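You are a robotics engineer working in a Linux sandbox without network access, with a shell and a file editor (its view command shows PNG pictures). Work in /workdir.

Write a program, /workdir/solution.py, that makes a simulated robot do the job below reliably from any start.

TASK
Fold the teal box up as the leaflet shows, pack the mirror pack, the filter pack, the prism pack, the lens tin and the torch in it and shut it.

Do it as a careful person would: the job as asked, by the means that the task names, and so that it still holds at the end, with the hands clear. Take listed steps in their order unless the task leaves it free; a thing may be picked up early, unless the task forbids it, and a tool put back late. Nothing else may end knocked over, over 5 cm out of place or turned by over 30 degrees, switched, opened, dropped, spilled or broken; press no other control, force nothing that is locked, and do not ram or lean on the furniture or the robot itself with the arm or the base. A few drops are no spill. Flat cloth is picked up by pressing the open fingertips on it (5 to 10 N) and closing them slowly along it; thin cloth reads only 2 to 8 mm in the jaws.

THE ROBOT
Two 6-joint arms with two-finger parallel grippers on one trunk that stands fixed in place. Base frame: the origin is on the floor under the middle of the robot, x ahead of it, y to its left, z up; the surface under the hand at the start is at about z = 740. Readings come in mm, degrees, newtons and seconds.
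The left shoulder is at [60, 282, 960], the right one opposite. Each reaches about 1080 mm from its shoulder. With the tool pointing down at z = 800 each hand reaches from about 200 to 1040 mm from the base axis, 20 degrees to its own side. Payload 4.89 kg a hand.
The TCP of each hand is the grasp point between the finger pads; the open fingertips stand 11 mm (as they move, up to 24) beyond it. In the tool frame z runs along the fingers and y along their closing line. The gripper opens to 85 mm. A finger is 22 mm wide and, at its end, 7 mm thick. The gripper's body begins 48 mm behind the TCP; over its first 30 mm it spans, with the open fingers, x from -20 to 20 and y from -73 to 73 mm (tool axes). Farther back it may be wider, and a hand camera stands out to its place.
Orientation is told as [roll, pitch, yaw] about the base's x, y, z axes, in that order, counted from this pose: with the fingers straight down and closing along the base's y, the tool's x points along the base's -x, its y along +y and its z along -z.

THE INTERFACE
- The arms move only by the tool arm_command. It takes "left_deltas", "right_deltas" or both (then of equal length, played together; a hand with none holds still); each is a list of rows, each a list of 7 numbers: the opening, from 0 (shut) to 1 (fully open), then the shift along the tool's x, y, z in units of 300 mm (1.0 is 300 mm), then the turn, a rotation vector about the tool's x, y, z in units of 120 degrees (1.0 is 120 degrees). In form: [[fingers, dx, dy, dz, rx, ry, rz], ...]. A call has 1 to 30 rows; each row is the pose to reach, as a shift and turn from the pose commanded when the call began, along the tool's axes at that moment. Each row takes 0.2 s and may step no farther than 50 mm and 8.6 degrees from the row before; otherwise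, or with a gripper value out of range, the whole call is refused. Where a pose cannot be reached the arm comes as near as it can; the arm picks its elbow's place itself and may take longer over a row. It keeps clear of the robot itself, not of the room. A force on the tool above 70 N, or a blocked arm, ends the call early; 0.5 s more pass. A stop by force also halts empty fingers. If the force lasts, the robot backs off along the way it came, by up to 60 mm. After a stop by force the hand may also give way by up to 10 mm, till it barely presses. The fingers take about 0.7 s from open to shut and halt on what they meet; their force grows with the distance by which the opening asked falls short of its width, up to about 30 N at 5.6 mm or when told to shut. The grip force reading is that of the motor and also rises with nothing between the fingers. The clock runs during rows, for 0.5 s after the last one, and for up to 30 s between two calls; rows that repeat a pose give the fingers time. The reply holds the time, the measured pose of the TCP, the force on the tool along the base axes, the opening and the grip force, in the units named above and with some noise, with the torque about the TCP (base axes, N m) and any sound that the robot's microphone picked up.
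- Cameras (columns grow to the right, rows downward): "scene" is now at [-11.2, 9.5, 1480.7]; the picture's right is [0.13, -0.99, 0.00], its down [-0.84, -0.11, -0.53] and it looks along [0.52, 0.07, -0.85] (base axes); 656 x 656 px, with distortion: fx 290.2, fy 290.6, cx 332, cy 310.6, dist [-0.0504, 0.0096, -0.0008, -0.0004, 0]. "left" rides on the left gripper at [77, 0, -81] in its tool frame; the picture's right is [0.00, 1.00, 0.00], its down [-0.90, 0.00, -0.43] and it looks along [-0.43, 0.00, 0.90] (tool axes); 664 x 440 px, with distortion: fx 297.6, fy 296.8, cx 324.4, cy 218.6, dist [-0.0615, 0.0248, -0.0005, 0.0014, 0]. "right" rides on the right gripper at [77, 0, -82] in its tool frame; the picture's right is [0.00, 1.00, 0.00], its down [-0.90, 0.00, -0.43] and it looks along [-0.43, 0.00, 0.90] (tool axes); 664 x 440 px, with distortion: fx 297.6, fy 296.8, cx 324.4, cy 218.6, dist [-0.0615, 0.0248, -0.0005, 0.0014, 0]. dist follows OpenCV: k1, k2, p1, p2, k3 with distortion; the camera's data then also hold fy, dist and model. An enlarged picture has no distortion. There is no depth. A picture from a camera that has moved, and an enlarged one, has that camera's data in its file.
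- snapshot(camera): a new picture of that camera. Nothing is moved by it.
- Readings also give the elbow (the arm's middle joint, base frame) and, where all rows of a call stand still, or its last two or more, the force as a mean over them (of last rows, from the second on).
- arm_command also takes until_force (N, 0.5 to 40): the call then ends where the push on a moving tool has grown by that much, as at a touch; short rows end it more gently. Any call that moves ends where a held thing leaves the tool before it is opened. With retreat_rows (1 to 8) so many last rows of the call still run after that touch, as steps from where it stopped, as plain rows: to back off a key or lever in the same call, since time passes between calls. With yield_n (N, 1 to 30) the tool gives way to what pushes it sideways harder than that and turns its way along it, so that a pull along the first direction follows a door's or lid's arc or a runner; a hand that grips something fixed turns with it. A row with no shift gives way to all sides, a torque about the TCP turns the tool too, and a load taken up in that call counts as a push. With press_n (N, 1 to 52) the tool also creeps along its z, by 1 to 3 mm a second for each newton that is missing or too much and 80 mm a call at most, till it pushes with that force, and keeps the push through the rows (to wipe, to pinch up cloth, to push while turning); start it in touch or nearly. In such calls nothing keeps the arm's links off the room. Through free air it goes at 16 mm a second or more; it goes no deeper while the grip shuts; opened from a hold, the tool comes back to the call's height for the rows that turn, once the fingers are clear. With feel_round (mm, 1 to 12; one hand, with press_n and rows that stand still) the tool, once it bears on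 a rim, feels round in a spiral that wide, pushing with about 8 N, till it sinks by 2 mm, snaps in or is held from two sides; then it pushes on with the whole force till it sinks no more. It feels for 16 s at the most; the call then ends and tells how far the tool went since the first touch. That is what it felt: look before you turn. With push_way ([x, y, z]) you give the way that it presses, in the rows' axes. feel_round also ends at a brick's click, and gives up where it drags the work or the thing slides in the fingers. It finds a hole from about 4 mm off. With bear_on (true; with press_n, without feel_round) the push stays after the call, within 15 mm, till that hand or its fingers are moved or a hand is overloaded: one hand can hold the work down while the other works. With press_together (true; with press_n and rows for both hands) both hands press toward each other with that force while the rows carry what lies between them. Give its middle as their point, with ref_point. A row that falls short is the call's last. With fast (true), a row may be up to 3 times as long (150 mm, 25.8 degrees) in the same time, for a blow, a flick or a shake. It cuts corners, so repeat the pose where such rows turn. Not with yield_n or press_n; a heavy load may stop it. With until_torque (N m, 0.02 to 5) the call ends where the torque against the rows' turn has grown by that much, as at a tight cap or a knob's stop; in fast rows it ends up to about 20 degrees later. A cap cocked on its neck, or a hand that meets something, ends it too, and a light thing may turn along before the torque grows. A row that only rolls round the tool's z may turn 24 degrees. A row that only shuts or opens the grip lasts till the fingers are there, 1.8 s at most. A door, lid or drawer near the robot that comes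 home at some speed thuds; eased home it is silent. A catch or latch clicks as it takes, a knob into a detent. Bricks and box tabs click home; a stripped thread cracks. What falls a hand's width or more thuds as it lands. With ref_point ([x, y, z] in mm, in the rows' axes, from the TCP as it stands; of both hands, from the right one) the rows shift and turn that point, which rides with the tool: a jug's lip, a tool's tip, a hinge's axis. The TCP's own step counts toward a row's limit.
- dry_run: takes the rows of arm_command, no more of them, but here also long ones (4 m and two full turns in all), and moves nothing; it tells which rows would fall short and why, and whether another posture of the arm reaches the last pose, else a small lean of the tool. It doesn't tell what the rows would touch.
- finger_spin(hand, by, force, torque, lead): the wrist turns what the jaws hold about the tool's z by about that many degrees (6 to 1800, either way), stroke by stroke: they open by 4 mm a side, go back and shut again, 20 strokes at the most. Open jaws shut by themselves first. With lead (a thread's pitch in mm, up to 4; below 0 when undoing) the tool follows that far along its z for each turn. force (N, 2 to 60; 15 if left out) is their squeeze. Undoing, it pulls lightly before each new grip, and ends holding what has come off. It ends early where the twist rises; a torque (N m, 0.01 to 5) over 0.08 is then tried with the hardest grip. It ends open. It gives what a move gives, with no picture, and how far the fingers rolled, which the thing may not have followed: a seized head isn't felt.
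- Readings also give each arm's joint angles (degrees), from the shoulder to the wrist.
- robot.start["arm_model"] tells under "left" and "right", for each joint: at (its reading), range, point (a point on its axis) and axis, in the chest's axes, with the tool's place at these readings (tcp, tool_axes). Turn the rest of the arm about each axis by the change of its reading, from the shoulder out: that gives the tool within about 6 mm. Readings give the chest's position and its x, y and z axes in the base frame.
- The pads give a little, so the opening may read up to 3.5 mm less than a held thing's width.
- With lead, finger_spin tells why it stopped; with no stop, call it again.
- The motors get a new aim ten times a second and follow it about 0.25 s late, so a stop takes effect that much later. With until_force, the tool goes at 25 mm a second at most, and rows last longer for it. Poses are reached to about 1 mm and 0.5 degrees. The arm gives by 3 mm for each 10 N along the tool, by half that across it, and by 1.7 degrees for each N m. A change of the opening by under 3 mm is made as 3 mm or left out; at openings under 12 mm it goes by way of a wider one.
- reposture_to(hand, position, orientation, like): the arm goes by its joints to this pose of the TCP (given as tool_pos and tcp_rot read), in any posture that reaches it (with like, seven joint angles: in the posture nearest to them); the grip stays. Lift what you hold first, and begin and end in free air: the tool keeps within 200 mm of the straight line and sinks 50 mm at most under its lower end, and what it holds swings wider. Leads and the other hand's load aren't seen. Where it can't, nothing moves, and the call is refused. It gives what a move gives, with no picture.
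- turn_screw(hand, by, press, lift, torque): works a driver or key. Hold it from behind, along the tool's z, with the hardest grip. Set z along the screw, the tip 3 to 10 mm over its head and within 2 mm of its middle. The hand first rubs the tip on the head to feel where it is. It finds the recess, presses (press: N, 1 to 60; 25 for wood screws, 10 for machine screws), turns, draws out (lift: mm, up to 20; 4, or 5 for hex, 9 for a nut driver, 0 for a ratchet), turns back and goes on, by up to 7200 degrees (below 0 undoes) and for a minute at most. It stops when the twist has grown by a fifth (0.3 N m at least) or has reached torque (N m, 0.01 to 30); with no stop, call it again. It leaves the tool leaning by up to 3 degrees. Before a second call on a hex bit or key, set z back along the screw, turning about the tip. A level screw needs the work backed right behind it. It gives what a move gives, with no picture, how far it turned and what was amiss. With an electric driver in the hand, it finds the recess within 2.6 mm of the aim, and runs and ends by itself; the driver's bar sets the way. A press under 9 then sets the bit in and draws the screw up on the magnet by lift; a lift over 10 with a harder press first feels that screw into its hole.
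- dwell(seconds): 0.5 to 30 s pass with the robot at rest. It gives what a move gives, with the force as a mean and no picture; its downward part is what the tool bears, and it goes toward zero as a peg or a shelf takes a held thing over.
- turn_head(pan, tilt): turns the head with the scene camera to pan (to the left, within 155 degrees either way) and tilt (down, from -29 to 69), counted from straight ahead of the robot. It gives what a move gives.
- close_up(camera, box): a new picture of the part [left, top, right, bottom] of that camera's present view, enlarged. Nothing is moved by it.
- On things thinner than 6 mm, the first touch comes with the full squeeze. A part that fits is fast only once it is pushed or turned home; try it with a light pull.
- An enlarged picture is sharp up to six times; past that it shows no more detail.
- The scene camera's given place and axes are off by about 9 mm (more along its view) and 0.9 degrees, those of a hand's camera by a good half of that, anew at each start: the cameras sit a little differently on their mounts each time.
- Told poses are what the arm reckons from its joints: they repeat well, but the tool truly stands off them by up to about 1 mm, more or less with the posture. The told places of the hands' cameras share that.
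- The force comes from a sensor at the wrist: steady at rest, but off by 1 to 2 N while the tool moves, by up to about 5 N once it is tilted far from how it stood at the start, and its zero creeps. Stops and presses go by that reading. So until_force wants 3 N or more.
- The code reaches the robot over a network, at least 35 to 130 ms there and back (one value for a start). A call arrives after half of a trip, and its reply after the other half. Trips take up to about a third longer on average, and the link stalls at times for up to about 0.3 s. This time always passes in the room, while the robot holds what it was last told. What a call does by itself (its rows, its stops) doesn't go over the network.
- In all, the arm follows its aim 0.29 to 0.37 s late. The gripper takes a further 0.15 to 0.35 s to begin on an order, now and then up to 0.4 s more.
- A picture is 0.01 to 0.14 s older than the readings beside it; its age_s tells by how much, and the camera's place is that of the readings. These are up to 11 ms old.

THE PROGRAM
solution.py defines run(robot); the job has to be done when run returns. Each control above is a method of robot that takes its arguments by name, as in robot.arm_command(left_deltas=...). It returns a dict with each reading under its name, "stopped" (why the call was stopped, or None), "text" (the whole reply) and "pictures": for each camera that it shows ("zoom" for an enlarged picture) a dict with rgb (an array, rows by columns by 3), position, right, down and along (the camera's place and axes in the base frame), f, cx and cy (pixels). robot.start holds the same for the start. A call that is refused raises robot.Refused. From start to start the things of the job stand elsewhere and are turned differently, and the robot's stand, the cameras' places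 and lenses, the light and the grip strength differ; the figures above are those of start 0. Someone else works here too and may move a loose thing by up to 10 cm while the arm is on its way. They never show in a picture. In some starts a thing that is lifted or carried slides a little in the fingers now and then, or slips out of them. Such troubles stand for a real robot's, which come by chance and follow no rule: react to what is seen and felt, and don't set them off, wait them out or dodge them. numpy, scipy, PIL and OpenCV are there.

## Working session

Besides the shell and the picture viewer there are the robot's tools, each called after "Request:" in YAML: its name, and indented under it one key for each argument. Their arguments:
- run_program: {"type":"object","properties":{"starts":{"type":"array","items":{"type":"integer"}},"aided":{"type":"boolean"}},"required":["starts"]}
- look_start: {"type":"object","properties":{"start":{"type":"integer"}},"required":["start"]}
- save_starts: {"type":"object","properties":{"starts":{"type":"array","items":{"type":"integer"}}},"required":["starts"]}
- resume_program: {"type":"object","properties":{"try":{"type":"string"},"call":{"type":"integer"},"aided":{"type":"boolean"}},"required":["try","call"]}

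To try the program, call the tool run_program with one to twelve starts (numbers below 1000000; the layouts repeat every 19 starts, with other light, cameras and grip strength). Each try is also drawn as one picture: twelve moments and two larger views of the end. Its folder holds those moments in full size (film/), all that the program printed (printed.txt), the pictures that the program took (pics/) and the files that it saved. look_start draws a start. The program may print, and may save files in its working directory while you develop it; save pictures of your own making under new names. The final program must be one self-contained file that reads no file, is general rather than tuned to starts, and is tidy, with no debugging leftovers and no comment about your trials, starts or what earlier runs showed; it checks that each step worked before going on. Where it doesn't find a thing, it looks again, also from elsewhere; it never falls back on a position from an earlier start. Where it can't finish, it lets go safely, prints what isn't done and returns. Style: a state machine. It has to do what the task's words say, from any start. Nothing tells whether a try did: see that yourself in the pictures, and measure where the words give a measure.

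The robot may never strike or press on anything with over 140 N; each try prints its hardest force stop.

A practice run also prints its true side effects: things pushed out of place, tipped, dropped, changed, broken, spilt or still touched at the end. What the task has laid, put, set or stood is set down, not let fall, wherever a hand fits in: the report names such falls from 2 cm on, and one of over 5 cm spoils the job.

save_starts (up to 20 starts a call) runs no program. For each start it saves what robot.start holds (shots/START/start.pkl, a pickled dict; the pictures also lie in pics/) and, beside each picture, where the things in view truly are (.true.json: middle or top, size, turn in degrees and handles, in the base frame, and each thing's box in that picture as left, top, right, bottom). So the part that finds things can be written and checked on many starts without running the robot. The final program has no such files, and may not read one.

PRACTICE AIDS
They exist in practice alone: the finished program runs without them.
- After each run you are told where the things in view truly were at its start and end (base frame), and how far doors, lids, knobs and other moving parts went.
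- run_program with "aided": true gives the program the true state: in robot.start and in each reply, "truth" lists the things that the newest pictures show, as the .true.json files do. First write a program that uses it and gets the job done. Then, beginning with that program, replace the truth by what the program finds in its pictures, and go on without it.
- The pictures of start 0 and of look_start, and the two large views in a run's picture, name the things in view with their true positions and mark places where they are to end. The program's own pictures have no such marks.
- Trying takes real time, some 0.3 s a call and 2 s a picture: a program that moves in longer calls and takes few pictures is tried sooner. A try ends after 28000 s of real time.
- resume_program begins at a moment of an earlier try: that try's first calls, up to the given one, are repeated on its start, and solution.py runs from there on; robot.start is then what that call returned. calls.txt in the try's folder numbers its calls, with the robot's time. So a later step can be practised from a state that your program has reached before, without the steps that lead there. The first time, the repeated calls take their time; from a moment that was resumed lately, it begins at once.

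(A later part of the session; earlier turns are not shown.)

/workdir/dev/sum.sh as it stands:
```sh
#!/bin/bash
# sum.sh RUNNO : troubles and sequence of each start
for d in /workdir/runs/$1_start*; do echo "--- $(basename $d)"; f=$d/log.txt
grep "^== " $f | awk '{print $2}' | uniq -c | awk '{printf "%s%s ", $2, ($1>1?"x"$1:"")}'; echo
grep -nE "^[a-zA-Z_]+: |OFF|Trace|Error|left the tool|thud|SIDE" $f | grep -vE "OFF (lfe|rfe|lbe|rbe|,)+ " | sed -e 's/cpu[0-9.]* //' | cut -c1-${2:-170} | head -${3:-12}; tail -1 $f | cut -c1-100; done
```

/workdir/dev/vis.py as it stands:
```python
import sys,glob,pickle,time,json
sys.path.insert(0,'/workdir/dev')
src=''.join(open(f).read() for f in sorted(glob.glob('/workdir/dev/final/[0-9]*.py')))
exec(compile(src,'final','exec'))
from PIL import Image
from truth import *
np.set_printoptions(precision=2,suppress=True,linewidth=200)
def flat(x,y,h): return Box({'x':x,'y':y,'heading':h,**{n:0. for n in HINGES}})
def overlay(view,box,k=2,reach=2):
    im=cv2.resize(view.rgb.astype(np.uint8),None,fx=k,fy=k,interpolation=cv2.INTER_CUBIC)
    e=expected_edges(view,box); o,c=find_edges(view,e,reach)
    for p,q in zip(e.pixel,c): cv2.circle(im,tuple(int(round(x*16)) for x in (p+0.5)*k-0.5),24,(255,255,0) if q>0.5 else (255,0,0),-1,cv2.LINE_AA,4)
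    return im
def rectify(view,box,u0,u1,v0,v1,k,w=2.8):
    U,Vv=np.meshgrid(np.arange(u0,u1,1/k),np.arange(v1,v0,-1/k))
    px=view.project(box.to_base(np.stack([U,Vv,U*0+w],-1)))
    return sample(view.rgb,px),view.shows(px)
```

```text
truly, at the start (base frame, mm): teal box middle [478.0, 216.0, 741.0], turned -101.0 degrees; mirror pack middle [574.0, -78.0, 753.0], turned -88.0 degrees; teal box inside top [480.0, 215.0, 743.0], turned -101.0 degrees; filter pack middle [577.0, -168.0, 752.0], turned -88.0 degrees; prism pack middle [489.0, -80.0, 755.0], turned -88.0 degrees; lens tin middle [492.0, -170.0, 753.0], turned -88.0 degrees; torch middle [405.0, -128.0, 753.0], turned -88.0 degrees; cream goods tray middle [490.0, -125.0, 746.0], turned -88.0 degrees; teal box left back ear middle [613.0, 301.0, 741.0], turned to 0.0 degrees (shut 90.0, open 0.0); teal box back wall middle [591.0, 193.0, 741.0], turned to -0.0 degrees (shut 90.0, open 0.0); teal box left lid wing middle [723.0, 269.0, 741.0], turned to 0.0 degrees (shut 90.0, open 0.0); teal box lid middle [700.0, 171.0, 741.0], turned to 0.0 degrees (shut 90.0, open 0.0); teal box left side middle [500.0, 324.0, 741.0], turned to 0.0 degrees (shut 90.0, open 0.0); blue cloth middle [711.0, -359.0, 766.0], its own corners [[833.0, -355.0, 745.0], [725.0, -395.0, 745.0], [590.0, -385.0, 764.0], [723.0, -365.0, 792.0]], 20% lying open; teal box right back ear middle [569.0, 85.0, 741.0], turned to 0.0 degrees (shut 90.0, open 0.0); teal box right lid wing middle [683.0, 71.0, 741.0], turned to 0.0 degrees (shut 90.0, open 0.0)
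truly, at the end (base frame, mm): teal box middle [437.0, 294.0, 741.0], turned -90.0 degrees; teal box inside top [439.0, 294.0, 743.0], turned -90.0 degrees; cream goods tray middle [490.0, -125.0, 746.0], turned -88.0 degrees; teal box left lid wing middle [440.0, 376.0, 771.0], turned to 87.7 degrees (shut 90.0, open 0.0); teal box left side middle [437.0, 380.0, 766.0], turned to 89.5 degrees (shut 90.0, open 0.0); teal box lid middle [443.0, 294.0, 789.0], turned to 91.5 degrees (shut 90.0, open 0.0); teal box right side middle [437.0, 207.0, 766.0], turned to 89.5 degrees (shut 90.0, open 0.0); teal box right lid wing middle [440.0, 211.0, 771.0], turned to 87.7 degrees (shut 90.0, open 0.0); teal box wall top middle [349.0, 294.0, 789.0], turned to 91.5 degrees (shut 90.0, open 0.0); teal box back wall middle [529.0, 294.0, 766.0], turned to 88.7 degrees (shut 90.0, open 0.0); teal box lid flap middle [356.0, 294.0, 769.0], turned to 88.4 degrees (shut 90.0, open 0.0); teal box inner wall middle [353.0, 294.0, 766.0], turned to 87.6 degrees (shut 90.0, open 0.0); teal box front wall middle [345.0, 294.0, 766.0], turned to 89.4 degrees (shut 90.0, open 0.0); orange t-shirt middle [745.0, 705.0, 746.0], its own corners (two of the hem, then the upper outer ends) [[911.0, 829.0, 742.0], [579.0, 829.0, 742.0], [676.0, 726.0, 745.0], [814.0, 721.0, 745.0]], the middle of its top edge [745.0, 805.0, 746.0], 49% lying open; blue cloth middle [711.0, -359.0, 766.0], its own corners [[833.0, -355.0, 745.0], [725.0, -395.0, 745.0], [590.0, -385.0, 764.0], [723.0, -365.0, 792.0]], 20% lying open
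truly, parts that move: teal box left back ear turns from 90 (shut) to 0 (open) degrees: 0 at the start, -27.9 to 146.1 on the way, 89.5 at the end; teal box back wall turns from 90 (shut) to 0 (open) degrees: -0 at the start, -0.3 to 90.5 on the way, 88.7 at the end; teal box left lid wing turns from 90 (shut) to 0 (open) degrees: 0 at the start, 0 to 127.7 on the way, 87.7 at the end; teal box lid turns from 90 (shut) to 0 (open) degrees: 0 at the start, -0.2 to 91.5 on the way, 91.5 at the end; teal box left side turns from 90 (shut) to 0 (open) degrees: 0 at the start, 0 to 146.7 on the way, 89.5 at the end; teal box right back ear turns from 90 (shut) to 0 (open) degrees: 0 at the start, -27.9 to 145.6 on the way, 89.5 at the end; teal box right lid wing turns from 90 (shut) to 0 (open) degrees: 0 at the start, 0 to 127.3 on the way, 87.7 at the end; teal box right side turns from 90 (shut) to 0 (open) degrees: 0 at the start, 0 to 146.6 on the way, 89.5 at the end
 The box is packed and shut.

start 109: the program ran to its end; ended at 1182 s after 528 calls; force stops 0; side effects: none; picture: runs/049_start109/film.png
truly, at the start (base frame, mm): teal box middle [530.0, 247.0, 741.0], turned -122.0 degrees; mirror pack middle [443.0, -186.0, 753.0], turned 178.0 degrees; teal box inside top [531.0, 246.0, 743.0], turned -122.0 degrees; filter pack middle [353.0, -184.0, 752.0], turned 178.0 degrees; prism pack middle [446.0, -101.0, 755.0], turned 178.0 degrees; lens tin middle [356.0, -99.0, 753.0], turned 178.0 degrees; torch middle [404.0, -15.0, 753.0], turned 178.0 degrees; teal box back wall middle [628.0, 186.0, 741.0], turned to -0.0 degrees (shut 90.0, open 0.0); teal box left back ear middle [686.0, 280.0, 741.0], turned to 0.0 degrees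 (shut 90.0, open 0.0); teal box lid middle [722.0, 127.0, 741.0], turned to 0.0 degrees (shut 90.0, open 0.0); teal box left lid wing middle [778.0, 211.0, 741.0], turned to 0.0 degrees (shut 90.0, open 0.0); teal box left side middle [588.0, 341.0, 741.0], turned to 0.0 degrees (shut 90.0, open 0.0); blue cloth middle [661.0, -359.0, 766.0], its own corners [[783.0, -355.0, 745.0], [675.0, -395.0, 745.0], [540.0, -385.0, 764.0], [673.0, -365.0, 792.0]], 20% lying open; teal box right back ear middle [569.0, 92.0, 741.0], turned to 0.0 degrees (shut 90.0, open 0.0); teal box right lid wing middle [671.0, 40.0, 741.0], turned to 0.0 degrees (shut 90.0, open 0.0); teal box right side middle [471.0, 153.0, 741.0], turned to 0.0 degrees (shut 90.0, open 0.0)
truly, at the end (base frame, mm): teal box middle [436.0, 295.0, 741.0], turned -89.0 degrees; teal box inside top [438.0, 295.0, 743.0], turned -89.0 degrees; cream goods tray middle [401.0, -100.0, 746.0], turned 178.0 degrees; teal box left lid wing middle [437.0, 377.0, 771.0], turned to 87.7 degrees (shut 90.0, open 0.0); teal box left side middle [434.0, 381.0, 766.0], turned to 89.6 degrees (shut 90.0, open 0.0); teal box lid middle [442.0, 295.0, 790.0], turned to 91.3 degrees (shut 90.0, open 0.0); teal box right side middle [438.0, 208.0, 766.0], turned to 89.6 degrees (shut 90.0, open 0.0); teal box right lid wing middle [440.0, 212.0, 771.0], turned to 87.7 degrees (shut 90.0, open 0.0); teal box wall top middle [347.0, 293.0, 790.0], turned to 89.3 degrees (shut 90.0, open 0.0); teal box back wall middle [528.0, 296.0, 766.0], turned to 88.6 degrees (shut 90.0, open 0.0); teal box lid flap middle [355.0, 293.0, 770.0], turned to 88.5 degrees (shut 90.0, open 0.0); teal box inner wall middle [351.0, 293.0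, 766.0], turned to 89.8 degrees (shut 90.0, open 0.0); teal box front wall middle [344.0, 293.0, 766.0], turned to 89.4 degrees (shut 90.0, open 0.0); orange t-shirt middle [695.0, 705.0, 746.0], its own corners (two of the hem, then the upper outer ends) [[861.0, 829.0, 742.0], [529.0, 829.0, 742.0], [626.0, 726.0, 745.0], [764.0, 721.0, 745.0]], the middle of its top edge [695.0, 805.0, 746.0], 49% lying open; blue cloth middle [661.0, -359.0, 766.0], its own corners [[783.0, -355.0, 745.0], [675.0, -395.0, 745.0], [540.0, -385.0, 764.0], [673.0, -365.0, 792.0]], 20% lying open
truly, parts that move: teal box back wall turns from 90 (shut) to 0 (open) degrees: -0 at the start, -0 to 90.5 on the way, 88.6 at the end; teal box left back ear turns from 90 (shut) to 0 (open) degrees: 0 at the start, -27.9 to 145.9 on the way, 89.5 at the end; teal box lid turns from 90 (shut) to 0 (open) degrees: 0 at the start, -0.2 to 91.3 on the way, 91.3 at the end; teal box left lid wing turns from 90 (shut) to 0 (open) degrees: 0 at the start, 0 to 127.8 on the way, 87.7 at the end; teal box left side turns from 90 (shut) to 0 (open) degrees: 0 at the start, 0 to 146.5 on the way, 89.6 at the end; teal box right back ear turns from 90 (shut) to 0 (open) degrees: 0 at the start, -27.9 to 145.1 on the way, 89.5 at the end; teal box right lid wing turns from 90 (shut) to 0 (open) degrees: 0 at the start, 0 to 127.1 on the way, 87.7 at the end; teal box right side turns from 90 (shut) to 0 (open) degrees: 0 at the start, 0 to 146.6 on the way, 89.6 at the end
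 The box is packed and shut.

start 110: the program ran to its end; ended at 1158 s after 514 calls; force stops 0; side effects: none; picture: runs/049_start110/film.png
truly, at the start (base frame, mm): teal box middle [436.0, 217.0, 741.0], turned -85.0 degrees; mirror pack middle [479.0, -84.0, 753.0], turned -94.0 degrees; teal box inside top [438.0, 217.0, 743.0], turned -85.0 degrees; filter pack middle [473.0, -174.0, 752.0], turned -94.0 degrees; prism pack middle [394.0, -79.0, 755.0], turned -94.0 degrees; lens tin middle [388.0, -168.0, 753.0], turned -94.0 degrees; torch middle [306.0, -118.0, 753.0], turned -94.0 degrees; teal box lid middle [662.0, 235.0, 741.0], turned to 0.0 degrees (shut 90.0, open 0.0); teal box left lid wing middle [657.0, 336.0, 741.0], turned to 0.0 degrees (shut 90.0, open 0.0); teal box lid flap middle [768.0, 244.0, 741.0], turned to 0.0 degrees (shut 90.0, open 0.0); teal box back wall middle [552.0, 226.0, 741.0], turned to -0.0 degrees (shut 90.0, open 0.0); teal box left back ear middle [542.0, 336.0, 741.0], turned to 0.0 degrees (shut 90.0, open 0.0); teal box right lid wing middle [673.0, 135.0, 741.0], turned to 0.0 degrees (shut 90.0, open 0.0); teal box right back ear middle [560.0, 116.0, 741.0], turned to 0.0 degrees (shut 90.0, open 0.0); blue cloth middle [611.0, -359.0, 766.0], its own corners [[733.0, -355.0, 745.0], [625.0, -395.0, 745.0], [490.0, -385.0, 764.0], [623.0, -365.0, 792.0]], 20% lying open; teal box left side middle [428.0, 327.0, 741.0], turned to 0.0 degrees (shut 90.0, open 0.0)
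truly, at the end (base frame, mm): teal box middle [438.0, 295.0, 741.0], turned -91.0 degrees; teal box inside top [440.0, 295.0, 743.0], turned -91.0 degrees; cream goods tray middle [391.0, -123.0, 746.0], turned -94.0 degrees; teal box left lid wing middle [442.0, 378.0, 771.0], turned to 87.8 degrees (shut 90.0, open 0.0); teal box left side middle [439.0, 382.0, 766.0], turned to 89.7 degrees (shut 90.0, open 0.0); orange t-shirt middle [645.0, 705.0, 746.0], its own corners (two of the hem, then the upper outer ends) [[811.0, 829.0, 742.0], [479.0, 829.0, 742.0], [576.0, 726.0, 745.0], [714.0, 721.0, 745.0]], the middle of its top edge [645.0, 805.0, 746.0], 49% lying open; teal box lid middle [444.0, 295.0, 789.0], turned to 91.7 degrees (shut 90.0, open 0.0); teal box right side middle [437.0, 208.0, 766.0], turned to 89.5 degrees (shut 90.0, open 0.0); teal box right lid wing middle [440.0, 212.0, 771.0], turned to 87.7 degrees (shut 90.0, open 0.0); teal box wall top middle [350.0, 296.0, 789.0], turned to 91.1 degrees (shut 90.0, open 0.0); teal box lid flap middle [357.0, 296.0, 769.0], turned to 88.2 degrees (shut 90.0, open 0.0); teal box back wall middle [530.0, 294.0, 766.0], turned to 88.5 degrees (shut 90.0, open 0.0); teal box inner wall middle [353.0, 296.0, 766.0], turned to 88.0 degrees (shut 90.0, open 0.0); teal box front wall middle [346.0, 296.0, 766.0], turned to 89.4 degrees (shut 90.0, open 0.0); blue cloth middle [611.0, -359.0, 766.0], its own corners [[733.0, -355.0, 745.0], [625.0, -395.0, 745.0], [490.0, -385.0, 764.0], [623.0, -365.0, 792.0]], 20% lying open; grey tray middle [635.0, -385.0, 752.0], turned 180.0 degrees
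truly, parts that move: teal box lid turns from 90 (shut) to 0 (open) degrees: 0 at the start, -0.2 to 91.7 on the way, 91.7 at the end; teal box left lid wing turns from 90 (shut) to 0 (open) degrees: 0 at the start, 0 to 128.3 on the way, 87.8 at the end; teal box lid flap turns from 90 (shut) to 0 (open) degrees: 0 at the start, 0 to 120.6 on the way, 88.2 at the end; teal box back wall turns from 90 (shut) to 0 (open) degrees: -0 at the start, -0.1 to 89.4 on the way, 88.5 at the end; teal box left back ear turns from 90 (shut) to 0 (open) degrees: 0 at the start, -28.7 to 147.1 on the way, 89.5 at the end; teal box right lid wing turns from 90 (shut) to 0 (open) degrees: 0 at the start, 0 to 126.3 on the way, 87.7 at the end; teal box right back ear turns from 90 (shut) to 0 (open) degrees: 0 at the start, -26.8 to 147.1 on the way, 89.5 at the end; teal box left side turns from 90 (shut) to 0 (open) degrees: 0 at the start, 0 to 146.9 on the way, 89.7 at the end
 The box is packed and shut.

start 111: the program ran to its end; ended at 1182 s after 537 calls; force stops 0; side effects: none; picture: runs/049_start111/film.png
truly, at the start (base frame, mm): teal box middle [508.0, 238.0, 741.0], turned 24.0 degrees; mirror pack middle [302.0, -56.0, 753.0], turned -9.0 degrees; teal box inside top [507.0, 239.0, 743.0], turned 24.0 degrees; filter pack middle [391.0, -70.0, 752.0], turned -9.0 degrees; prism pack middle [289.0, -140.0, 755.0], turned -9.0 degrees; lens tin middle [378.0, -154.0, 753.0], turned -9.0 degrees; torch middle [320.0, -231.0, 753.0], turned -9.0 degrees; teal box front wall middle [555.0, 132.0, 741.0], turned to -0.0 degrees (shut 90.0, open 0.0); teal box wall top middle [567.0, 107.0, 741.0], turned to -0.0 degrees (shut 90.0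, open 0.0); teal box inner wall middle [578.0, 83.0, 741.0], turned to 0.0 degrees (shut 90.0, open 0.0); teal box left front ear middle [455.0, 85.0, 741.0], turned to -0.0 degrees (shut 90.0, open 0.0); teal box right front ear middle [657.0, 176.0, 741.0], turned to -0.0 degrees (shut 90.0, open 0.0); teal box left side middle [407.0, 192.0, 741.0], turned to 0.0 degrees (shut 90.0, open 0.0); teal box right side middle [609.0, 284.0, 741.0], turned to 0.0 degrees (shut 90.0, open 0.0); blue cloth middle [611.0, -359.0, 766.0], its own corners [[733.0, -355.0, 745.0], [625.0, -395.0, 745.0], [490.0, -385.0, 764.0], [623.0, -365.0, 792.0]], 20% lying open; teal box back wall middle [460.0, 343.0, 741.0], turned to -0.0 degrees (shut 90.0, open 0.0)
truly, at the end (base frame, mm): teal box middle [449.0, 298.0, 741.0], turned -88.0 degrees; teal box inside top [450.0, 298.0, 743.0], turned -88.0 degrees; cream goods tray middle [333.0, -147.0, 746.0], turned -9.0 degrees; teal box left lid wing middle [449.0, 380.0, 771.0], turned to 87.7 degrees (shut 90.0, open 0.0); teal box left side middle [446.0, 384.0, 766.0], turned to 89.6 degrees (shut 90.0, open 0.0); orange t-shirt middle [645.0, 705.0, 746.0], its own corners (two of the hem, then the upper outer ends) [[811.0, 829.0, 742.0], [479.0, 829.0, 742.0], [577.0, 726.0, 745.0], [714.0, 721.0, 745.0]], the middle of its top edge [645.0, 805.0, 746.0], 49% lying open; teal box lid middle [455.0, 298.0, 790.0], turned to 91.6 degrees (shut 90.0, open 0.0); teal box right side middle [452.0, 211.0, 766.0], turned to 89.5 degrees (shut 90.0, open 0.0); teal box right lid wing middle [455.0, 215.0, 771.0], turned to 87.7 degrees (shut 90.0, open 0.0); teal box wall top middle [360.0, 294.0, 789.0], turned to 91.2 degrees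 (shut 90.0, open 0.0); teal box back wall middle [541.0, 301.0, 766.0], turned to 88.3 degrees (shut 90.0, open 0.0); teal box lid flap middle [368.0, 295.0, 770.0], turned to 88.2 degrees (shut 90.0, open 0.0); teal box inner wall middle [364.0, 294.0, 766.0], turned to 88.0 degrees (shut 90.0, open 0.0); teal box front wall middle [357.0, 294.0, 766.0], turned to 89.4 degrees (shut 90.0, open 0.0); blue cloth middle [611.0, -359.0, 766.0], its own corners [[733.0, -355.0, 745.0], [625.0, -395.0, 745.0], [490.0, -385.0, 764.0], [623.0, -365.0, 792.0]], 20% lying open; grey tray middle [635.0, -385.0, 752.0], turned 180.0 degrees
truly, parts that move: teal box front wall turns from 90 (shut) to 0 (open) degrees: -0 at the start, -0 to 90.6 on the way, 89.4 at the end; teal box wall top turns from 90 (shut) to 0 (open) degrees: -0 at the start, -0 to 97.5 on the way, 91.2 at the end; teal box inner wall turns from 90 (shut) to 0 (open) degrees: 0 at the start, 0 to 108.9 on the way, 88 at the end; teal box left front ear turns from 90 (shut) to 0 (open) degrees: -0 at the start, -27.9 to 135.2 on the way, 89.6 at the end; teal box right front ear turns from 90 (shut) to 0 (open) degrees: -0 at the start, -26.9 to 135.9 on the way, 89.6 at the end; teal box left side turns from 90 (shut) to 0 (open) degrees: 0 at the start, 0 to 146.6 on the way, 89.6 at the end; teal box right side turns from 90 (shut) to 0 (open) degrees: 0 at the start, 0 to 145.8 on the way, 89.5 at the end; teal box back wall turns from 90 (shut) to 0 (open) degrees: -0 at the start, -0.2 to 90.5 on the way, 88.3 at the end
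 The box is packed and shut.
```

```bash
cd /workdir && dev/sum.sh 049 150 8 | grep -v "OFF flap" | cut -c1-330; sed -n '/== guide_wings_in/,$p' runs/049_start103/log.txt | head -48 | cut -c1-230
```

```text
--- 049_start100
find_blank raise_first_side slide_box raise_second_side slide_box fold_earsx2 raise_front_wall roll_front_wall slide_box lift_lid raise_back_wall fold_wingx2 fold_flap pack_goodx5 guide_wings_in tuck_flap press_lid parkx2 
187:    #190 467s l 34.6,30.6,7.1 F -5.9,-2.7,35.2 g0/28 | R -81.1,-9.6,9.1 F 0.9,1.3,0.4 g25/4 | fw=89 wt=95 iw=65 @519,291 !! stopped in row 2 (righ
The box is packed and shut.
--- 049_start101
find_blank raise_first_side slide_box raise_second_side fold_earsx2 raise_front_wall roll_front_wall slide_box lift_lid raise_back_wall fold_wingx2 fold_flap pack_goodx5 guide_wings_in tuck_flap press_lid parkx2 
174:    #177 440s l 36.5,29.9,7.0 F -7.0,-3.1,34.7 g0/29 | R -79.2,-10.6,13.9 F 1.6,-1.9,0.6 g30/1 | fw=88 wt=96 iw=54 @521,289 !! stopped in row 3 (r
176:    #179 443s l 36.6,29.9,7.0 F -6.5,-3.1,34.8 g0/29 | R -81.6,-9.7,11.9 F 2.3,0.8,-0.2 g24/2 | fw=89 wt=96 iw=62 @521,290 !! stopped in row 2 (ri
The box is packed and shut.
--- 049_start102
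find_blank raise_first_side slide_box raise_second_side fold_earsx2 raise_front_wall roll_front_wall slide_box lift_lid raise_back_wall fold_wingx2 fold_flap pack_goodx5 guide_wings_in tuck_flap press_lid parkx2 
534:  INSPECT #513 1126s x=434.2(-0.8) y=293.2(+2.2) heading=-0.0(-0.0) bw=86.1(-1.3) lid=91.5(-1.2) flap=88.0(+1.1) agree 86.3,69.7 OFF y ['filt', 'l
The box is packed and shut.
--- 049_start103
find_blank raise_first_side slide_box raise_second_side slide_box fold_earsx2 raise_front_wall roll_front_wall slide_box lift_lid raise_back_wall fold_wingx2 fold_flap pack_goodx7 guide_wings_in parkx2 
172:  INSPECT #176 437s x=517.0(+0.0) y=289.8(-0.2) heading=-0.3(-0.3) fw=46.6(-5.3) wt=33.9(+8.0) iw=20.9(-1.9) ls=87.0(+4.5) agree 87.3,72.1 OFF wt,
186:    #189 464s l 35.3,30.7,6.5 F -5.2,-1.8,34.0 g0/23 | R -78.2,-9.9,15.1 F -0.8,1.2,-0.2 g28/2 | fw=89 wt=50 iw=102 @518,290 !! stopped in row 3 (
212:  INSPECT #216 509s x=518.3(-0.7) y=288.5(-2.5) heading=-0.0(-0.0) fw=92.2(+40.7) wt=100.0(+68.8) iw=90.0(+21.0) agree 77.5,73.4 OFF y,fw,wt,iw  
225:  INSPECT #229 533s x=439.9(-0.1) y=287.5(-2.5) heading=0.0(+0.0) fw=92.2(+40.9) wt=100.0(+68.8) iw=90.0(+21.2) agree 74.8,74.0 OFF y,fw,wt,iw  
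250:  INSPECT #254 597s x=439.6(-0.4) y=288.3(-2.7) heading=0.3(+0.3) fw=92.2(+48.7) wt=100.0(+68.8) iw=90.0(+21.0) bw=1.4(+1.4) lid=21.5(-1.7) flap=2
272:  INSPECT #276 656s x=440.7(-0.3) y=288.8(-3.2) heading=1.0(-0.0) fw=92.2(+51.5) wt=100.0(+68.8) iw=90.0(+21.0) bw=43.0(+0.7) lid=23.8(-0.8) lw=-0
295:  INSPECT #299 710s x=442.1(+0.1) y=288.8(-3.2) heading=0.4(+0.4) fw=92.2(+51.3) wt=100.0(+68.9) iw=90.0(+21.1) bw=42.1(-0.4) lid=23.3(+0.3) lw=68
319:  INSPECT #323 768s x=444.6(+0.6) y=289.1(-2.9) heading=-0.4(-0.4) fw=92.2(+51.3) wt=100.0(+69.0) iw=90.0(+21.1) bw=40.5(+0.0) lid=24.3(+0.1) lfe=
Not done: guiding the wings into the box; tucking the flap in; pressing the lid shut.
--- 049_start104
find_blank raise_first_side slide_box raise_second_side fold_earsx2 raise_front_wall roll_front_wall slide_box lift_lid raise_back_wall fold_wingx2 fold_flap pack_goodx5 guide_wings_in tuck_flap press_lid parkx2 
174:    #177 451s l 36.4,31.5,6.2 F -8.0,-2.1,34.2 g0/20 | R -80.0,-9.7,9.8 F 3.0,1.5,0.7 g24/1 | fw=89 wt=95 iw=65 @521,292 !! stopped in row 2 (righ
538:  INSPECT #517 1184s x=434.9(-1.1) y=299.5(+2.5) heading=0.7(-0.3) bw=85.7(-1.7) lid=92.1(-0.7) flap=88.0(+1.2) agree 82.4,69.2 OFF y ['filt', 'le
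The box is packed and shut.
--- 049_start105
find_blank raise_first_side slide_box raise_second_side fold_earsx2 raise_front_wall roll_front_wall slide_box lift_lid raise_back_wall fold_wingx2 fold_flap pack_goodx5 guide_wings_in tuck_flap press_lid parkx2 
174:    #177 446s l 35.6,30.3,6.9 F -6.4,-1.2,34.5 g0/18 | R -80.5,-10.3,9.1 F 1.9,0.9,-0.1 g24/10 | fw=89 wt=96 iw=64 @520,292 !! stopped in row 2 (r
The box is packed and shut.
--- 049_start106
find_blank raise_first_side slide_box raise_second_side slide_box fold_earsx2 raise_front_wall roll_front_wall slide_box lift_lid raise_back_wall fold_wingx2 fold_flap pack_goodx5 guide_wings_in tuck_flap press_lid parkx2 
188:    #191 481s l 35.8,30.3,6.3 F -5.6,-2.5,34.2 g0/29 | R -77.9,-9.7,13.9 F -1.0,1.5,0.6 g29/2 | fw=90 wt=97 iw=53 @519,290 !! stopped in row 3 (ri
551:  INSPECT #530 1211s x=435.4(-0.6) y=295.4(+2.4) heading=1.6(-0.4) bw=85.9(-1.4) lid=91.9(-0.9) flap=88.0(+1.2) agree 84.0,68.5 OFF y ['filt', 'le
The box is packed and shut.
--- 049_start107
find_blank raise_first_side slide_box raise_second_side fold_earsx2 raise_front_wall roll_front_wall slide_box lift_lid raise_back_wall fold_wingx2 fold_flap pack_goodx7 guide_wings_in tuck_flap press_lid parkx2 
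173:    #176 442s l 36.3,30.0,6.8 F -7.0,-2.7,34.7 g0/30 | R -79.2,-10.3,14.9 F -1.1,0.7,-0.1 g28/3 | fw=89 wt=97 iw=54 @519,290 !! stopped in row 3 (
369:pack_good: the filter pack is not in the fingers
409:  GOOD filter pack pic408 reach 280: ('448.7,135.3,744.0', 0.8, 'SIDE') truth ([448.0, 140.0, 748.0], 1.0)
585:  INSPECT #561 1240s x=438.4(+0.4) y=298.9(+2.9) heading=0.9(-0.1) bw=87.0(-0.6) lid=91.0(-1.7) flap=88.0(+1.0) agree 85.6,69.8 OFF y ['filt', 'le
The box is packed and shut.
--- 049_start108
find_blank raise_first_side slide_box raise_second_side fold_earsx2 raise_front_wall roll_front_wall slide_box lift_lid raise_back_wall fold_wingx2 fold_flap pack_goodx5 guide_wings_in tuck_flap press_lid parkx2 
499:  INSPECT #478 1087s x=440.5(-2.5) y=294.7(+0.7) heading=0.3(-0.7) bw=86.8(-3.0) lid=66.7(+2.3) lw=88.0(+0.6) rw=88.0(+0.6) agree 89.3,98.5 OFF x 
532:  INSPECT #511 1151s x=435.8(-1.2) y=297.1(+3.1) heading=-0.2(-0.2) bw=87.2(-1.5) lid=90.5(-1.0) flap=88.0(-0.4) agree 82.3,69.8 OFF y ['filt', 'l
The box is packed and shut.
--- 049_start109
find_blank raise_first_side slide_box raise_second_side slide_box fold_earsx2 raise_front_wall roll_front_wall slide_box lift_lid raise_back_wall fold_wingx2 fold_flap pack_goodx5 guide_wings_in tuck_flap press_lid parkx2 
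186:    #189 469s l 35.5,30.4,6.8 F -5.9,-2.4,36.0 g0/28 | R -77.5,-8.8,15.0 F 2.2,1.9,-0.2 g30/2 | fw=88 wt=96 iw=52 @519,290 !! stopped in row 3 (ri
547:  INSPECT #526 1177s x=434.3(-1.7) y=298.2(+3.2) heading=1.1(+0.1) bw=86.7(-1.9) lid=90.9(-0.4) flap=80.0(-8.5) agree 85.6,70.3 OFF y,flap ['filt'
The box is packed and shut.
--- 049_start110
find_blank raise_first_side slide_box raise_second_side fold_earsx2 raise_front_wall roll_front_wall slide_box lift_lid raise_back_wall fold_wingx2 fold_flap pack_goodx5 guide_wings_in tuck_flap press_lid parkx2 
159:  INSPECT #163 412s x=519.8(-1.2) y=287.8(-0.2) heading=0.3(+0.3) fw=48.2(-1.5) wt=32.7(-12.4) iw=19.5(+15.5) agree 77.5,72.3 OFF wt,iw  
The box is packed and shut.
--- 049_start111
find_blank raise_first_side slide_box raise_second_side fold_earsx2 raise_front_wall roll_front_wall slide_box lift_lid raise_back_wall fold_wingx2 fold_flap pack_goodx5 guide_wings_in tuck_flap press_lid parkx2 
166:  INSPECT #170 433s x=516.0(-1.0) y=289.9(+0.9) heading=1.0(-0.0) fw=39.1(+0.9) wt=34.5(-16.8) iw=19.5(+18.5) agree 81.8,72.5 OFF wt,iw  
179:    #182 458s l 36.2,30.5,6.8 F -7.2,-0.9,35.4 g0/10 | R -76.6,-10.6,25.4 F 1.4,1.8,1.9 g32/1 | fw=88 wt=97 iw=38 @517,290 !! stopped in row 4 (ri
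523:  INSPECT #502 1115s x=448.7(+5.7) y=297.1(+0.1) heading=1.6(-0.4) bw=96.5(+6.4) lid=58.4(-6.7) lw=88.0(+0.5) rw=88.0(+0.5) agree 93.5,96.6 OFF x,
556:  INSPECT #535 1178s x=447.9(-1.1) y=300.4(+2.4) heading=2.3(+0.3) bw=87.3(-1.0) lid=90.5(-1.1) flap=88.0(-0.2) agree 83.6,69.1 OFF y ['filt', 'le
The box is packed and shut.
== guide_wings_in  #517 1143s
    #518 1147s L 193.8,152.6,102.5 F 1.5,-1.1,-1.2 g46/0 | bw=33 lid=25 lw=70 rw=70 @445,293
    #519 1149s L 194.3,82.0,103.0 F 1.6,-0.8,-1.6 g46/0 | bw=33 lid=25 lw=70 rw=70 @445,293
    #520 1152s L 76.6,78.9,156.0 F 2.2,0.1,-1.3 g46/0 | bw=66 lid=36 lw=70 rw=70 @445,293
    #521 1153s R -3.9,-350.4,200.3 F -0.5,-0.0,-0.4 g85/0 | bw=66 lid=36 lw=70 rw=70 @445,293
    #522 1157s R 87.8,-130.1,155.7 F 0.5,0.3,0.7 g46/0 | bw=66 lid=37 lw=70 rw=70 @445,293
    #523 1159s R 77.5,-79.9,155.1 F -0.3,0.2,-0.7 g46/0 | bw=66 lid=37 lw=70 rw=70 @445,293
    #524 1160s L 69.2,64.4,155.0 F 2.1,2.5,-1.8 g46/2 | R 69.8,-64.9,154.5 F 0.5,-2.3,0.3 g47/2 | bw=67 lid=38 lw=87 rw=94 @443,288
    #525 1162s L 41.7,63.2,147.0 F 2.7,1.0,-1.0 g46/0 | R 42.1,-63.3,146.7 F -0.5,-0.5,0.3 g47/1 | bw=74 lid=42 lw=89 rw=93 @442,289
    #526 1164s L 18.4,62.1,135.1 F 2.5,1.5,-1.4 g46/1 | R 19.5,-62.2,134.4 F 0.1,-1.2,0.4 g47/1 | bw=79 lid=46 lw=89 rw=92 @442,289
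    #527 1165s L 3.8,61.2,122.5 F 1.9,1.7,-0.9 g46/1 | R 4.9,-62.0,122.0 F 1.0,-1.6,0.2 g47/1 | bw=82 lid=52 lw=90 rw=91 @442,289
    #528 1167s L -7.3,61.8,110.7 F 1.8,1.0,-0.1 g46/1 | R -6.1,-61.8,110.6 F 0.0,-0.5,-0.2 g46/0 | lid=55 lw=90 rw=91 @442,290
    #529 1168s L -15.0,62.0,98.1 F 1.3,2.3,-0.5 g46/1 | R -14.5,-62.1,97.7 F 0.6,-1.4,0.9 g47/1 | lid=60 lw=90 rw=89 @442,290
    #530 1170s L -20.2,62.0,86.0 F 1.5,1.5,0.1 g46/1 | R -19.5,-61.8,85.8 F -0.1,-1.3,0.4 g46/1 | lid=65 lw=91 rw=90 @442,290
    #531 1171s L -22.8,64.8,77.8 F 1.3,-0.3,0.2 g46/1 | R -21.7,-65.0,77.4 F 0.2,0.8,0.7 g46/0 | lid=68 lw=85 rw=85 @442,290
    #532 1172s L -8.8,93.5,116.2 F 1.3,0.4,-0.5 g46/0 | R -8.1,-93.9,115.9 F 0.1,-0.2,-0.8 g46/0 | lid=56 lw=79 rw=76 @442,290
    #533 1174s R -8.4,-93.9,129.9 F -0.1,1.3,-0.2 g46/0 | lid=56 lw=79 rw=76 @442,290
    #534 1177s R -3.5,-349.9,190.2 F 0.0,-0.4,0.2 g85/0 | bw=85 lid=56 lw=78 @442,290
    #535 1179s L -9.4,93.4,255.4 F 1.1,0.3,-0.7 g46/0 | lid=32 lw=73 rw=71 @441,291
    #536 1183s L -0.8,24.6,254.8 F -0.6,0.8,0.1 g85/0 | lid=32 lw=73 rw=71 @441,291
    #538 1186s L 21.3,0.2,255.3 F -0.9,0.9,0.2 g85/0 | lid=32 lw=73 rw=71 @441,291
    #540 1190s L 4.0,280.4,190.4 F -0.6,0.8,0.3 g85/0 | lw=73 rw=71 @441,291
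    #542 1192s L 67.3,-284.7,255.5 F 0.3,-0.9,-0.3 g85/0 | lw=73 rw=71 @441,291
    #543 1196s L 1.0,25.0,256.0 F 0.4,-0.9,-0.1 g85/0 | bw=40 lid=32 lw=73 rw=71 @441,291
    #545 1201s L 13.6,9.6,255.3 F 0.1,-1.0,0.2 g85/0 | bw=40 lid=32 lw=73 rw=71 @441,291
    #546 1205s L 22.6,0.5,255.2 F 0.0,-1.0,-0.1 g85/0 | bw=40 lid=32 lw=73 rw=71 @441,291
    #548 1212s L 67.7,-285.1,255.3 F 0.4,-0.5,0.3 g85/0 | lw=73 rw=71 @441,291
    #549 1213s L 67.0,-284.9,190.2 F 0.2,-0.9,0.3 g85/0 | lw=73 rw=71 @441,291
    #551 1215s L 67.5,-283.6,255.5 F 0.3,-0.8,-0.3 g85/0 | lw=73 rw=71 @441,291
    #552 1218s L 0.9,24.9,255.0 F 0.2,-1.2,0.0 g85/0 | bw=40 lid=32 lw=73 rw=71 @441,291
    #554 1223s L 13.5,10.2,255.5 F 0.3,-0.8,0.0 g85/0 | bw=40 lid=32 lw=73 rw=71 @441,291
    #555 1227s L 22.9,-0.0,255.1 F 0.1,-0.9,-0.1 g85/0 | bw=40 lid=32 lw=73 rw=71 @441,291
    #557 1234s L 67.7,-283.3,255.1 F -0.1,-0.9,0.3 g85/0 | lw=73 rw=71 @441,291
    #558 1235s L 67.7,-283.6,190.2 F 0.5,-1.0,0.2 g85/0 | lw=73 rw=71 @441,291
  INSPECT #559 1235s cpu5.6 x=616.9(+175.9) y=329.7(+38.7) heading=-158.5(-158.5) fw=92.2(+50.2) wt=100.0(+69.0) iw=90.0(+21.4) bw=32.3(-8.0) lid=25.7(-6.2) ls=89.0(+6.3) lw=68.0(-4.8) lfe=89.0(+9.2) rs=89.0(+7.3) rw=70.7(-0.7) rf
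inspect: the box doesn't look as it should
    #560 1237s L 67.5,-284.9,235.2 F 0.1,-1.3,-0.4 g85/0 | lw=73 rw=71 @441,291
    #561 1238s R 308.3,297.4,235.0 F -0.3,1.1,-0.8 g85/0 | lid=32 lw=73 rw=71 @441,291
    #562 1240s R 306.8,298.2,189.7 F 0.1,1.0,0.4 g85/0 | lw=73 rw=71 @441,291
    #563 1241s L 67.8,-285.1,255.4 F 0.5,-1.0,-0.2 g85/0 | lw=73 rw=71 @441,291
    #564 1245s L -0.9,24.8,254.9 F 0.4,-1.4,-0.1 g85/0 | bw=40 lid=32 lw=73 rw=71 @441,291
    #566 1250s L 12.5,9.9,255.2 F 0.1,-1.2,-0.1 g85/0 | bw=40 lid=32 lw=73 rw=71 @441,291
    #567 1254s L 20.9,-0.7,255.5 F 0.1,-0.8,-0.2 g85/0 | bw=40 lid=32 lw=73 rw=71 @441,291
    #569 1260s L 66.5,-285.2,255.1 F 0.2,-0.5,-0.1 g85/0 | lw=73 rw=71 @441,291
    #570 1262s L 67.3,-285.2,190.1 F 0.1,-1.0,-0.1 g85/0 | lw=73 rw=71 @441,291
    #572 1264s L 66.3,-283.2,254.9 F 0.4,-1.0,-0.1 g85/0 | lw=73 rw=71 @441,291
    #573 1268s L -0.7,25.0,255.3 F 0.3,-1.1,-0.1 g85/0 | bw=40 lid=32 lw=73 rw=71 @441,291
    #575 1272s L 12.0,10.4,255.0 F 0.2,-0.9,-0.1 g85/0 | bw=40 lid=32 lw=73 rw=71 @441,291
```

```bash
cd /workdir && sed -n '150,213p' runs/049_start103/log.txt | cut -c1-200; python3 dev/rec.py 049_start103 176 216
```

```text
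    #153 378s R -212.6,-0.1,117.6 F 1.0,-0.1,-0.4 g85/0 | fw=0 wt=0 iw=-0 @516,290
    #154 383s L 34.1,31.1,7.3 F 1.3,0.5,0.9 g0/23 | fw=0 wt=0 iw=-0 @516,290 !! stopped in row 17 (left hand): the force on the tool changed by as much as was asked; the commanded pose now lies on the
    #155 384s L 34.1,31.2,6.6 F -5.3,-1.5,28.8 g0/23 | fw=0 wt=0 iw=-0 @516,290
  CONFIRM #156 384s cpu0.1 x=515.5(-0.5) y=288.3(-1.7) heading=-0.5(-0.5) agree 90.5   
    #157 386s l 34.1,31.3,6.6 F -5.3,-1.8,28.6 g0/23 | R -213.4,-0.5,-0.2 F 0.1,-0.2,-0.3 g85/0 | fw=0 wt=0 iw=-0 @516,290
    #158 387s l 34.2,31.3,6.6 F -5.1,-1.6,29.2 g0/23 | R -213.2,-0.5,-13.2 F -0.8,-0.8,0.6 g85/1 | fw=0 wt=0 iw=-0 @516,290 !! stopped in row 5 (right hand): the force on the tool changed by as much a
    #159 388s l 34.2,31.3,6.6 F -5.1,-1.6,29.0 g0/23 | R -214.6,-0.5,-12.6 F 0.2,-0.1,-0.7 g85/0 | fw=0 wt=0 iw=-0 @516,290
    #160 390s l 34.4,31.4,6.6 F -4.2,-1.3,28.5 g0/23 | R -209.0,-0.4,-13.0 F -6.2,-2.6,2.7 g85/2 | fw=-0 wt=0 iw=-0 @516,290
    #161 391s l 34.6,31.4,6.6 F -3.8,-1.2,28.2 g0/23 | R -208.7,-0.6,-12.9 F -6.6,-0.6,2.7 g85/1 | fw=-0 wt=0 iw=-0 @516,290
    #162 393s l 35.0,31.5,6.6 F -3.1,-2.2,30.9 g0/23 | R -207.9,-1.4,-10.8 F -3.2,-1.3,-0.3 g85/0 | fw=2 wt=1 iw=0 @517,290
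    #163 396s l 35.3,31.6,6.6 F -2.4,-2.4,30.6 g0/23 | R -208.3,-0.7,-10.7 F -4.2,2.1,-0.2 g85/1 | fw=2 wt=1 iw=0 @517,290
    #164 398s l 35.4,31.6,6.6 F -1.8,-2.1,30.4 g0/23 | R -204.6,-0.7,-13.3 F -4.7,-1.8,1.4 g85/0 | fw=2 wt=1 iw=0 @517,290
    #165 403s l 35.8,31.7,6.5 F -1.5,-1.6,30.1 g0/23 | R -160.6,-0.7,61.0 F -3.1,0.3,1.0 g85/1 | fw=42 wt=13 iw=12 @517,290
    #166 405s l 35.8,31.8,6.5 F -1.3,-1.4,30.5 g0/23 | R -104.3,-0.1,75.3 F -1.3,-0.5,0.8 g85/0 | fw=83 wt=8 iw=7 @517,290
    #167 409s l 35.9,31.8,6.5 F -0.9,-1.4,29.9 g0/24 | R -59.6,-0.3,41.7 F -4.7,-1.0,9.9 g86/2 | fw=92 wt=42 iw=47 @517,290
    #168 420s l 36.1,31.8,6.5 F 0.1,0.1,29.7 g0/23 | r -59.1,-0.1,41.1 F -2.7,-0.5,8.1 g86/2 | fw=91 wt=48 iw=42 @518,290
    #169 424s l 36.2,31.8,6.5 F -0.4,0.1,29.6 g0/23 | R -167.2,-0.2,106.0 F 0.4,-0.5,-1.5 g85/0 | fw=52 wt=26 iw=23 @518,290
    #170 426s l 36.2,31.8,6.5 F -0.4,-0.2,29.9 g0/23 | R -166.9,-0.7,129.6 F 0.9,0.0,-1.0 g85/0 | fw=52 wt=26 iw=23 @518,290
    #171 429s l 36.2,31.8,6.5 F -0.5,0.3,29.5 g0/23 | R -72.2,-350.9,188.9 F -0.1,-0.0,0.3 g85/0 | fw=52 wt=26 @518,290
    #172 432s L 34.6,30.7,228.4 F 1.1,0.8,-1.0 g0/21 | wt=26 iw=23 @517,290
    #173 434s L 116.8,25.4,240.0 F -0.7,0.4,-0.2 g85/0 | iw=23 @517,290
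    #175 437s L -6.5,0.0,239.9 F -0.2,0.9,-0.3 g85/0 | fw=52 wt=26 iw=23 @517,290
  INSPECT #176 437s cpu0.2 x=517.0(+0.0) y=289.8(-0.2) heading=-0.3(-0.3) fw=46.6(-5.3) wt=33.9(+8.0) iw=20.9(-1.9) ls=87.0(+4.5) agree 87.3,72.1 OFF wt,ls  
== roll_front_wall  #176 437s
    #177 442s L 34.9,30.5,67.8 F 0.8,0.6,-0.6 g0/27 | fw=52 wt=26 iw=23 @517,290
    #178 445s R -129.7,-29.8,169.1 F -0.5,-1.0,-0.6 g85/0 | fw=52 wt=26 iw=23 @517,290
    #179 449s L 34.8,30.4,7.2 F 1.4,0.6,0.8 g0/23 | fw=52 wt=26 iw=23 @517,290 !! stopped in row 17 (left hand): the force on the tool changed by as much as was asked; the commanded pose now lies on t
    #180 450s L 35.0,30.4,6.4 F -6.0,-1.9,31.6 g0/23 | fw=52 wt=26 iw=23 @517,290
  CONFIRM #181 450s cpu0.1 x=517.0(+0.0) y=289.8(-0.2) heading=-0.3(-0.3) agree 45.5   
    #182 452s l 35.1,30.5,6.4 F -6.5,-2.2,34.3 g0/23 | R -170.6,-10.6,71.3 F 0.2,-0.4,0.3 g60/0 | fw=52 wt=26 iw=23 @518,290
    #183 455s l 35.2,30.5,6.4 F -6.4,-2.0,34.5 g0/23 | R -91.2,-9.9,67.3 F -1.2,-0.4,1.2 g55/0 | fw=91 wt=33 iw=28 @518,290
    #184 457s l 35.3,30.5,6.4 F -6.0,-1.9,34.3 g0/23 | R -82.1,-9.6,52.4 F -0.5,0.6,3.0 g55/0 | fw=91 wt=45 iw=40 @518,290
    #185 458s l 35.4,30.5,6.4 F -5.7,-1.9,34.1 g0/23 | R -80.5,-9.7,40.9 F 0.9,-0.4,5.6 g56/2 | fw=91 wt=45 iw=60 @518,290
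    #186 460s l 35.4,30.5,6.4 F -5.7,-2.0,34.0 g0/23 | R -76.2,-9.8,39.5 F -0.3,1.1,3.9 g45/1 | fw=91 wt=49 iw=63 @518,290
    #187 461s l 35.5,30.6,6.4 F -5.3,-1.9,33.8 g0/24 | R -75.4,-9.6,34.2 F 1.3,0.2,6.5 g36/1 | fw=90 wt=50 iw=77 @518,290
    #188 463s l 35.5,30.6,6.4 F -5.1,-1.5,33.7 g0/23 | R -76.0,-9.3,24.8 F -1.7,-1.4,10.7 g34/5 | fw=91 wt=50 iw=94 @518,290
    #189 464s l 35.3,30.7,6.5 F -5.2,-1.8,34.0 g0/23 | R -78.2,-9.9,15.1 F -0.8,1.2,-0.2 g28/2 | fw=89 wt=50 iw=102 @518,290 !! stopped in row 3 (right hand): the held thing left the tool; the command
    #190 465s l 35.3,30.7,6.5 F -5.2,-1.9,34.1 g0/23 | R -78.4,-10.1,14.3 F -0.2,-0.3,3.9 g28/2 | fw=89 wt=50 iw=103 @518,290
    #191 466s l 35.4,30.7,6.5 F -5.3,-1.7,33.9 g0/23 | R -80.4,-10.1,12.0 F 2.1,1.4,4.3 g24/2 | fw=89 wt=51 iw=108 @518,290
    #192 468s l 35.4,30.7,6.5 F -5.2,-1.8,34.0 g0/23 | R -82.9,-10.1,10.4 F 3.0,1.2,0.4 g18/2 | fw=90 wt=53 iw=114 @518,290
    #193 469s l 35.4,30.7,6.5 F -5.2,-1.6,34.1 g0/23 | R -85.2,-10.4,10.0 F 4.4,-1.5,-0.4 g14/2 | fw=90 wt=53 iw=120 @518,290
    #194 471s l 35.5,30.8,6.5 F -4.8,-1.6,34.1 g0/23 | R -87.3,-10.3,9.1 F 2.6,-2.1,0.7 g9/18 | fw=91 wt=58 iw=121 @518,290
    #195 472s l 35.5,30.8,6.5 F -5.0,-1.6,34.1 g0/22 | R -87.3,-10.2,9.1 F 3.0,-1.9,0.7 g9/18 | fw=90 wt=59 iw=120 @518,290
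    #196 473s l 35.5,30.8,6.5 F -4.7,-1.5,34.0 g0/23 | R -87.6,-9.6,9.7 F 1.4,0.0,1.6 g34/0 | fw=89 wt=50 iw=112 @518,290
    #197 475s l 35.7,30.9,6.5 F -4.8,-1.3,33.8 g0/24 | R -88.4,-10.0,85.5 F 0.5,-0.5,-0.4 g34/0 | fw=52 wt=31 iw=69 @518,291
    #198 476s l 35.7,30.9,6.5 F -4.6,-1.6,33.9 g0/23 | R -87.2,-9.8,80.2 F 0.7,-0.2,0.2 g0/24 | fw=52 wt=31 iw=69 @518,291
    #199 477s l 35.7,30.9,6.5 F -4.5,-1.6,33.8 g0/23 | R -87.5,-10.2,62.5 F -0.0,0.1,1.3 g0/24 | fw=52 wt=32 iw=74 @518,291
    #200 481s l 35.8,31.0,6.5 F -3.8,-1.0,32.9 g0/23 | R -84.6,-10.1,49.8 F 2.0,-4.5,22.8 g0/23 | fw=52 wt=35 iw=88 @518,291
    #201 482s l 35.8,31.0,6.5 F -4.1,-1.4,33.6 g0/23 | R -87.0,-9.9,79.7 F 0.4,-0.1,-0.9 g0/24 | fw=51 wt=31 iw=69 @518,291
    #202 484s l 35.9,30.9,6.5 F -5.0,-2.0,36.9 g0/23 | R -85.6,-48.1,80.1 F 1.4,0.2,-0.4 g0/24 | fw=51 wt=31 iw=69 @519,291
    #203 484s l 35.9,31.0,6.5 F -4.8,-2.7,36.9 g0/23 | R -85.9,-47.6,62.4 F 0.1,-1.0,0.6 g0/24 | fw=51 wt=32 iw=75 @519,291
    #204 488s l 36.3,30.9,6.6 F -4.2,-1.9,35.7 g0/23 | R -83.2,-47.9,50.1 F 2.2,-3.8,23.5 g0/23 | fw=52 wt=35 iw=88 @519,291
    #205 490s l 36.3,30.9,6.6 F -4.4,-2.6,36.7 g0/23 | R -85.8,-47.6,80.2 F 0.1,-0.3,-0.8 g0/24 | fw=51 wt=31 iw=69 @519,291
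    #206 491s l 36.4,30.9,6.6 F -4.2,-0.6,33.8 g0/23 | R -84.3,-9.6,80.0 F 0.4,-0.9,-0.8 g0/24 | fw=51 wt=31 iw=69 @519,291
    #207 492s l 36.4,30.9,6.5 F -4.5,0.2,34.1 g0/23 | R -84.1,-10.5,62.1 F -0.1,-0.5,1.0 g0/25 | fw=51 wt=33 iw=76 @519,291
    #208 496s l 36.5,30.9,6.5 F -2.2,0.3,35.0 g0/24 | R -81.9,-10.0,50.2 F 2.3,-4.8,20.6 g0/23 | fw=52 wt=34 iw=88 @519,291
    #209 497s l 36.4,31.0,6.5 F -2.6,-0.0,35.8 g0/23 | R -83.9,-10.3,80.0 F 0.8,-0.2,-0.4 g0/24 | fw=52 wt=31 iw=69 @519,291
    #210 499s l 36.5,31.0,6.5 F -2.3,-0.0,35.7 g0/24 | R -84.4,-10.1,130.3 F 0.3,-0.2,-0.5 g0/24 | wt=31 iw=69 @519,291
    #211 501s l 36.6,31.0,6.5 F -2.1,-0.1,35.8 g0/23 | R -75.4,-350.4,190.0 F 0.0,-0.4,-0.6 g85/0 | fw=52 iw=69 @519,291
    #212 504s L 34.1,30.1,227.5 F 0.6,0.4,-1.3 g0/27 | wt=31 iw=69 @519,291
    #213 506s L 131.6,24.5,240.3 F -0.4,0.2,-0.3 g85/0 |  @519,291
    #215 509s L 23.1,-0.3,239.7 F -0.0,0.7,-0.7 g85/0 | wt=31 iw=69 @519,291
  INSPECT #216 509s cpu0.7 x=518.3(-0.7) y=288.5(-2.5) heading=-0.0(-0.0) fw=92.2(+40.7) wt=100.0(+68.8) iw=90.0(+21.0) agree 77.5,73.4 OFF y,fw,wt,iw  
== slide_box ((440.0, 290.0),) #216 509s
```

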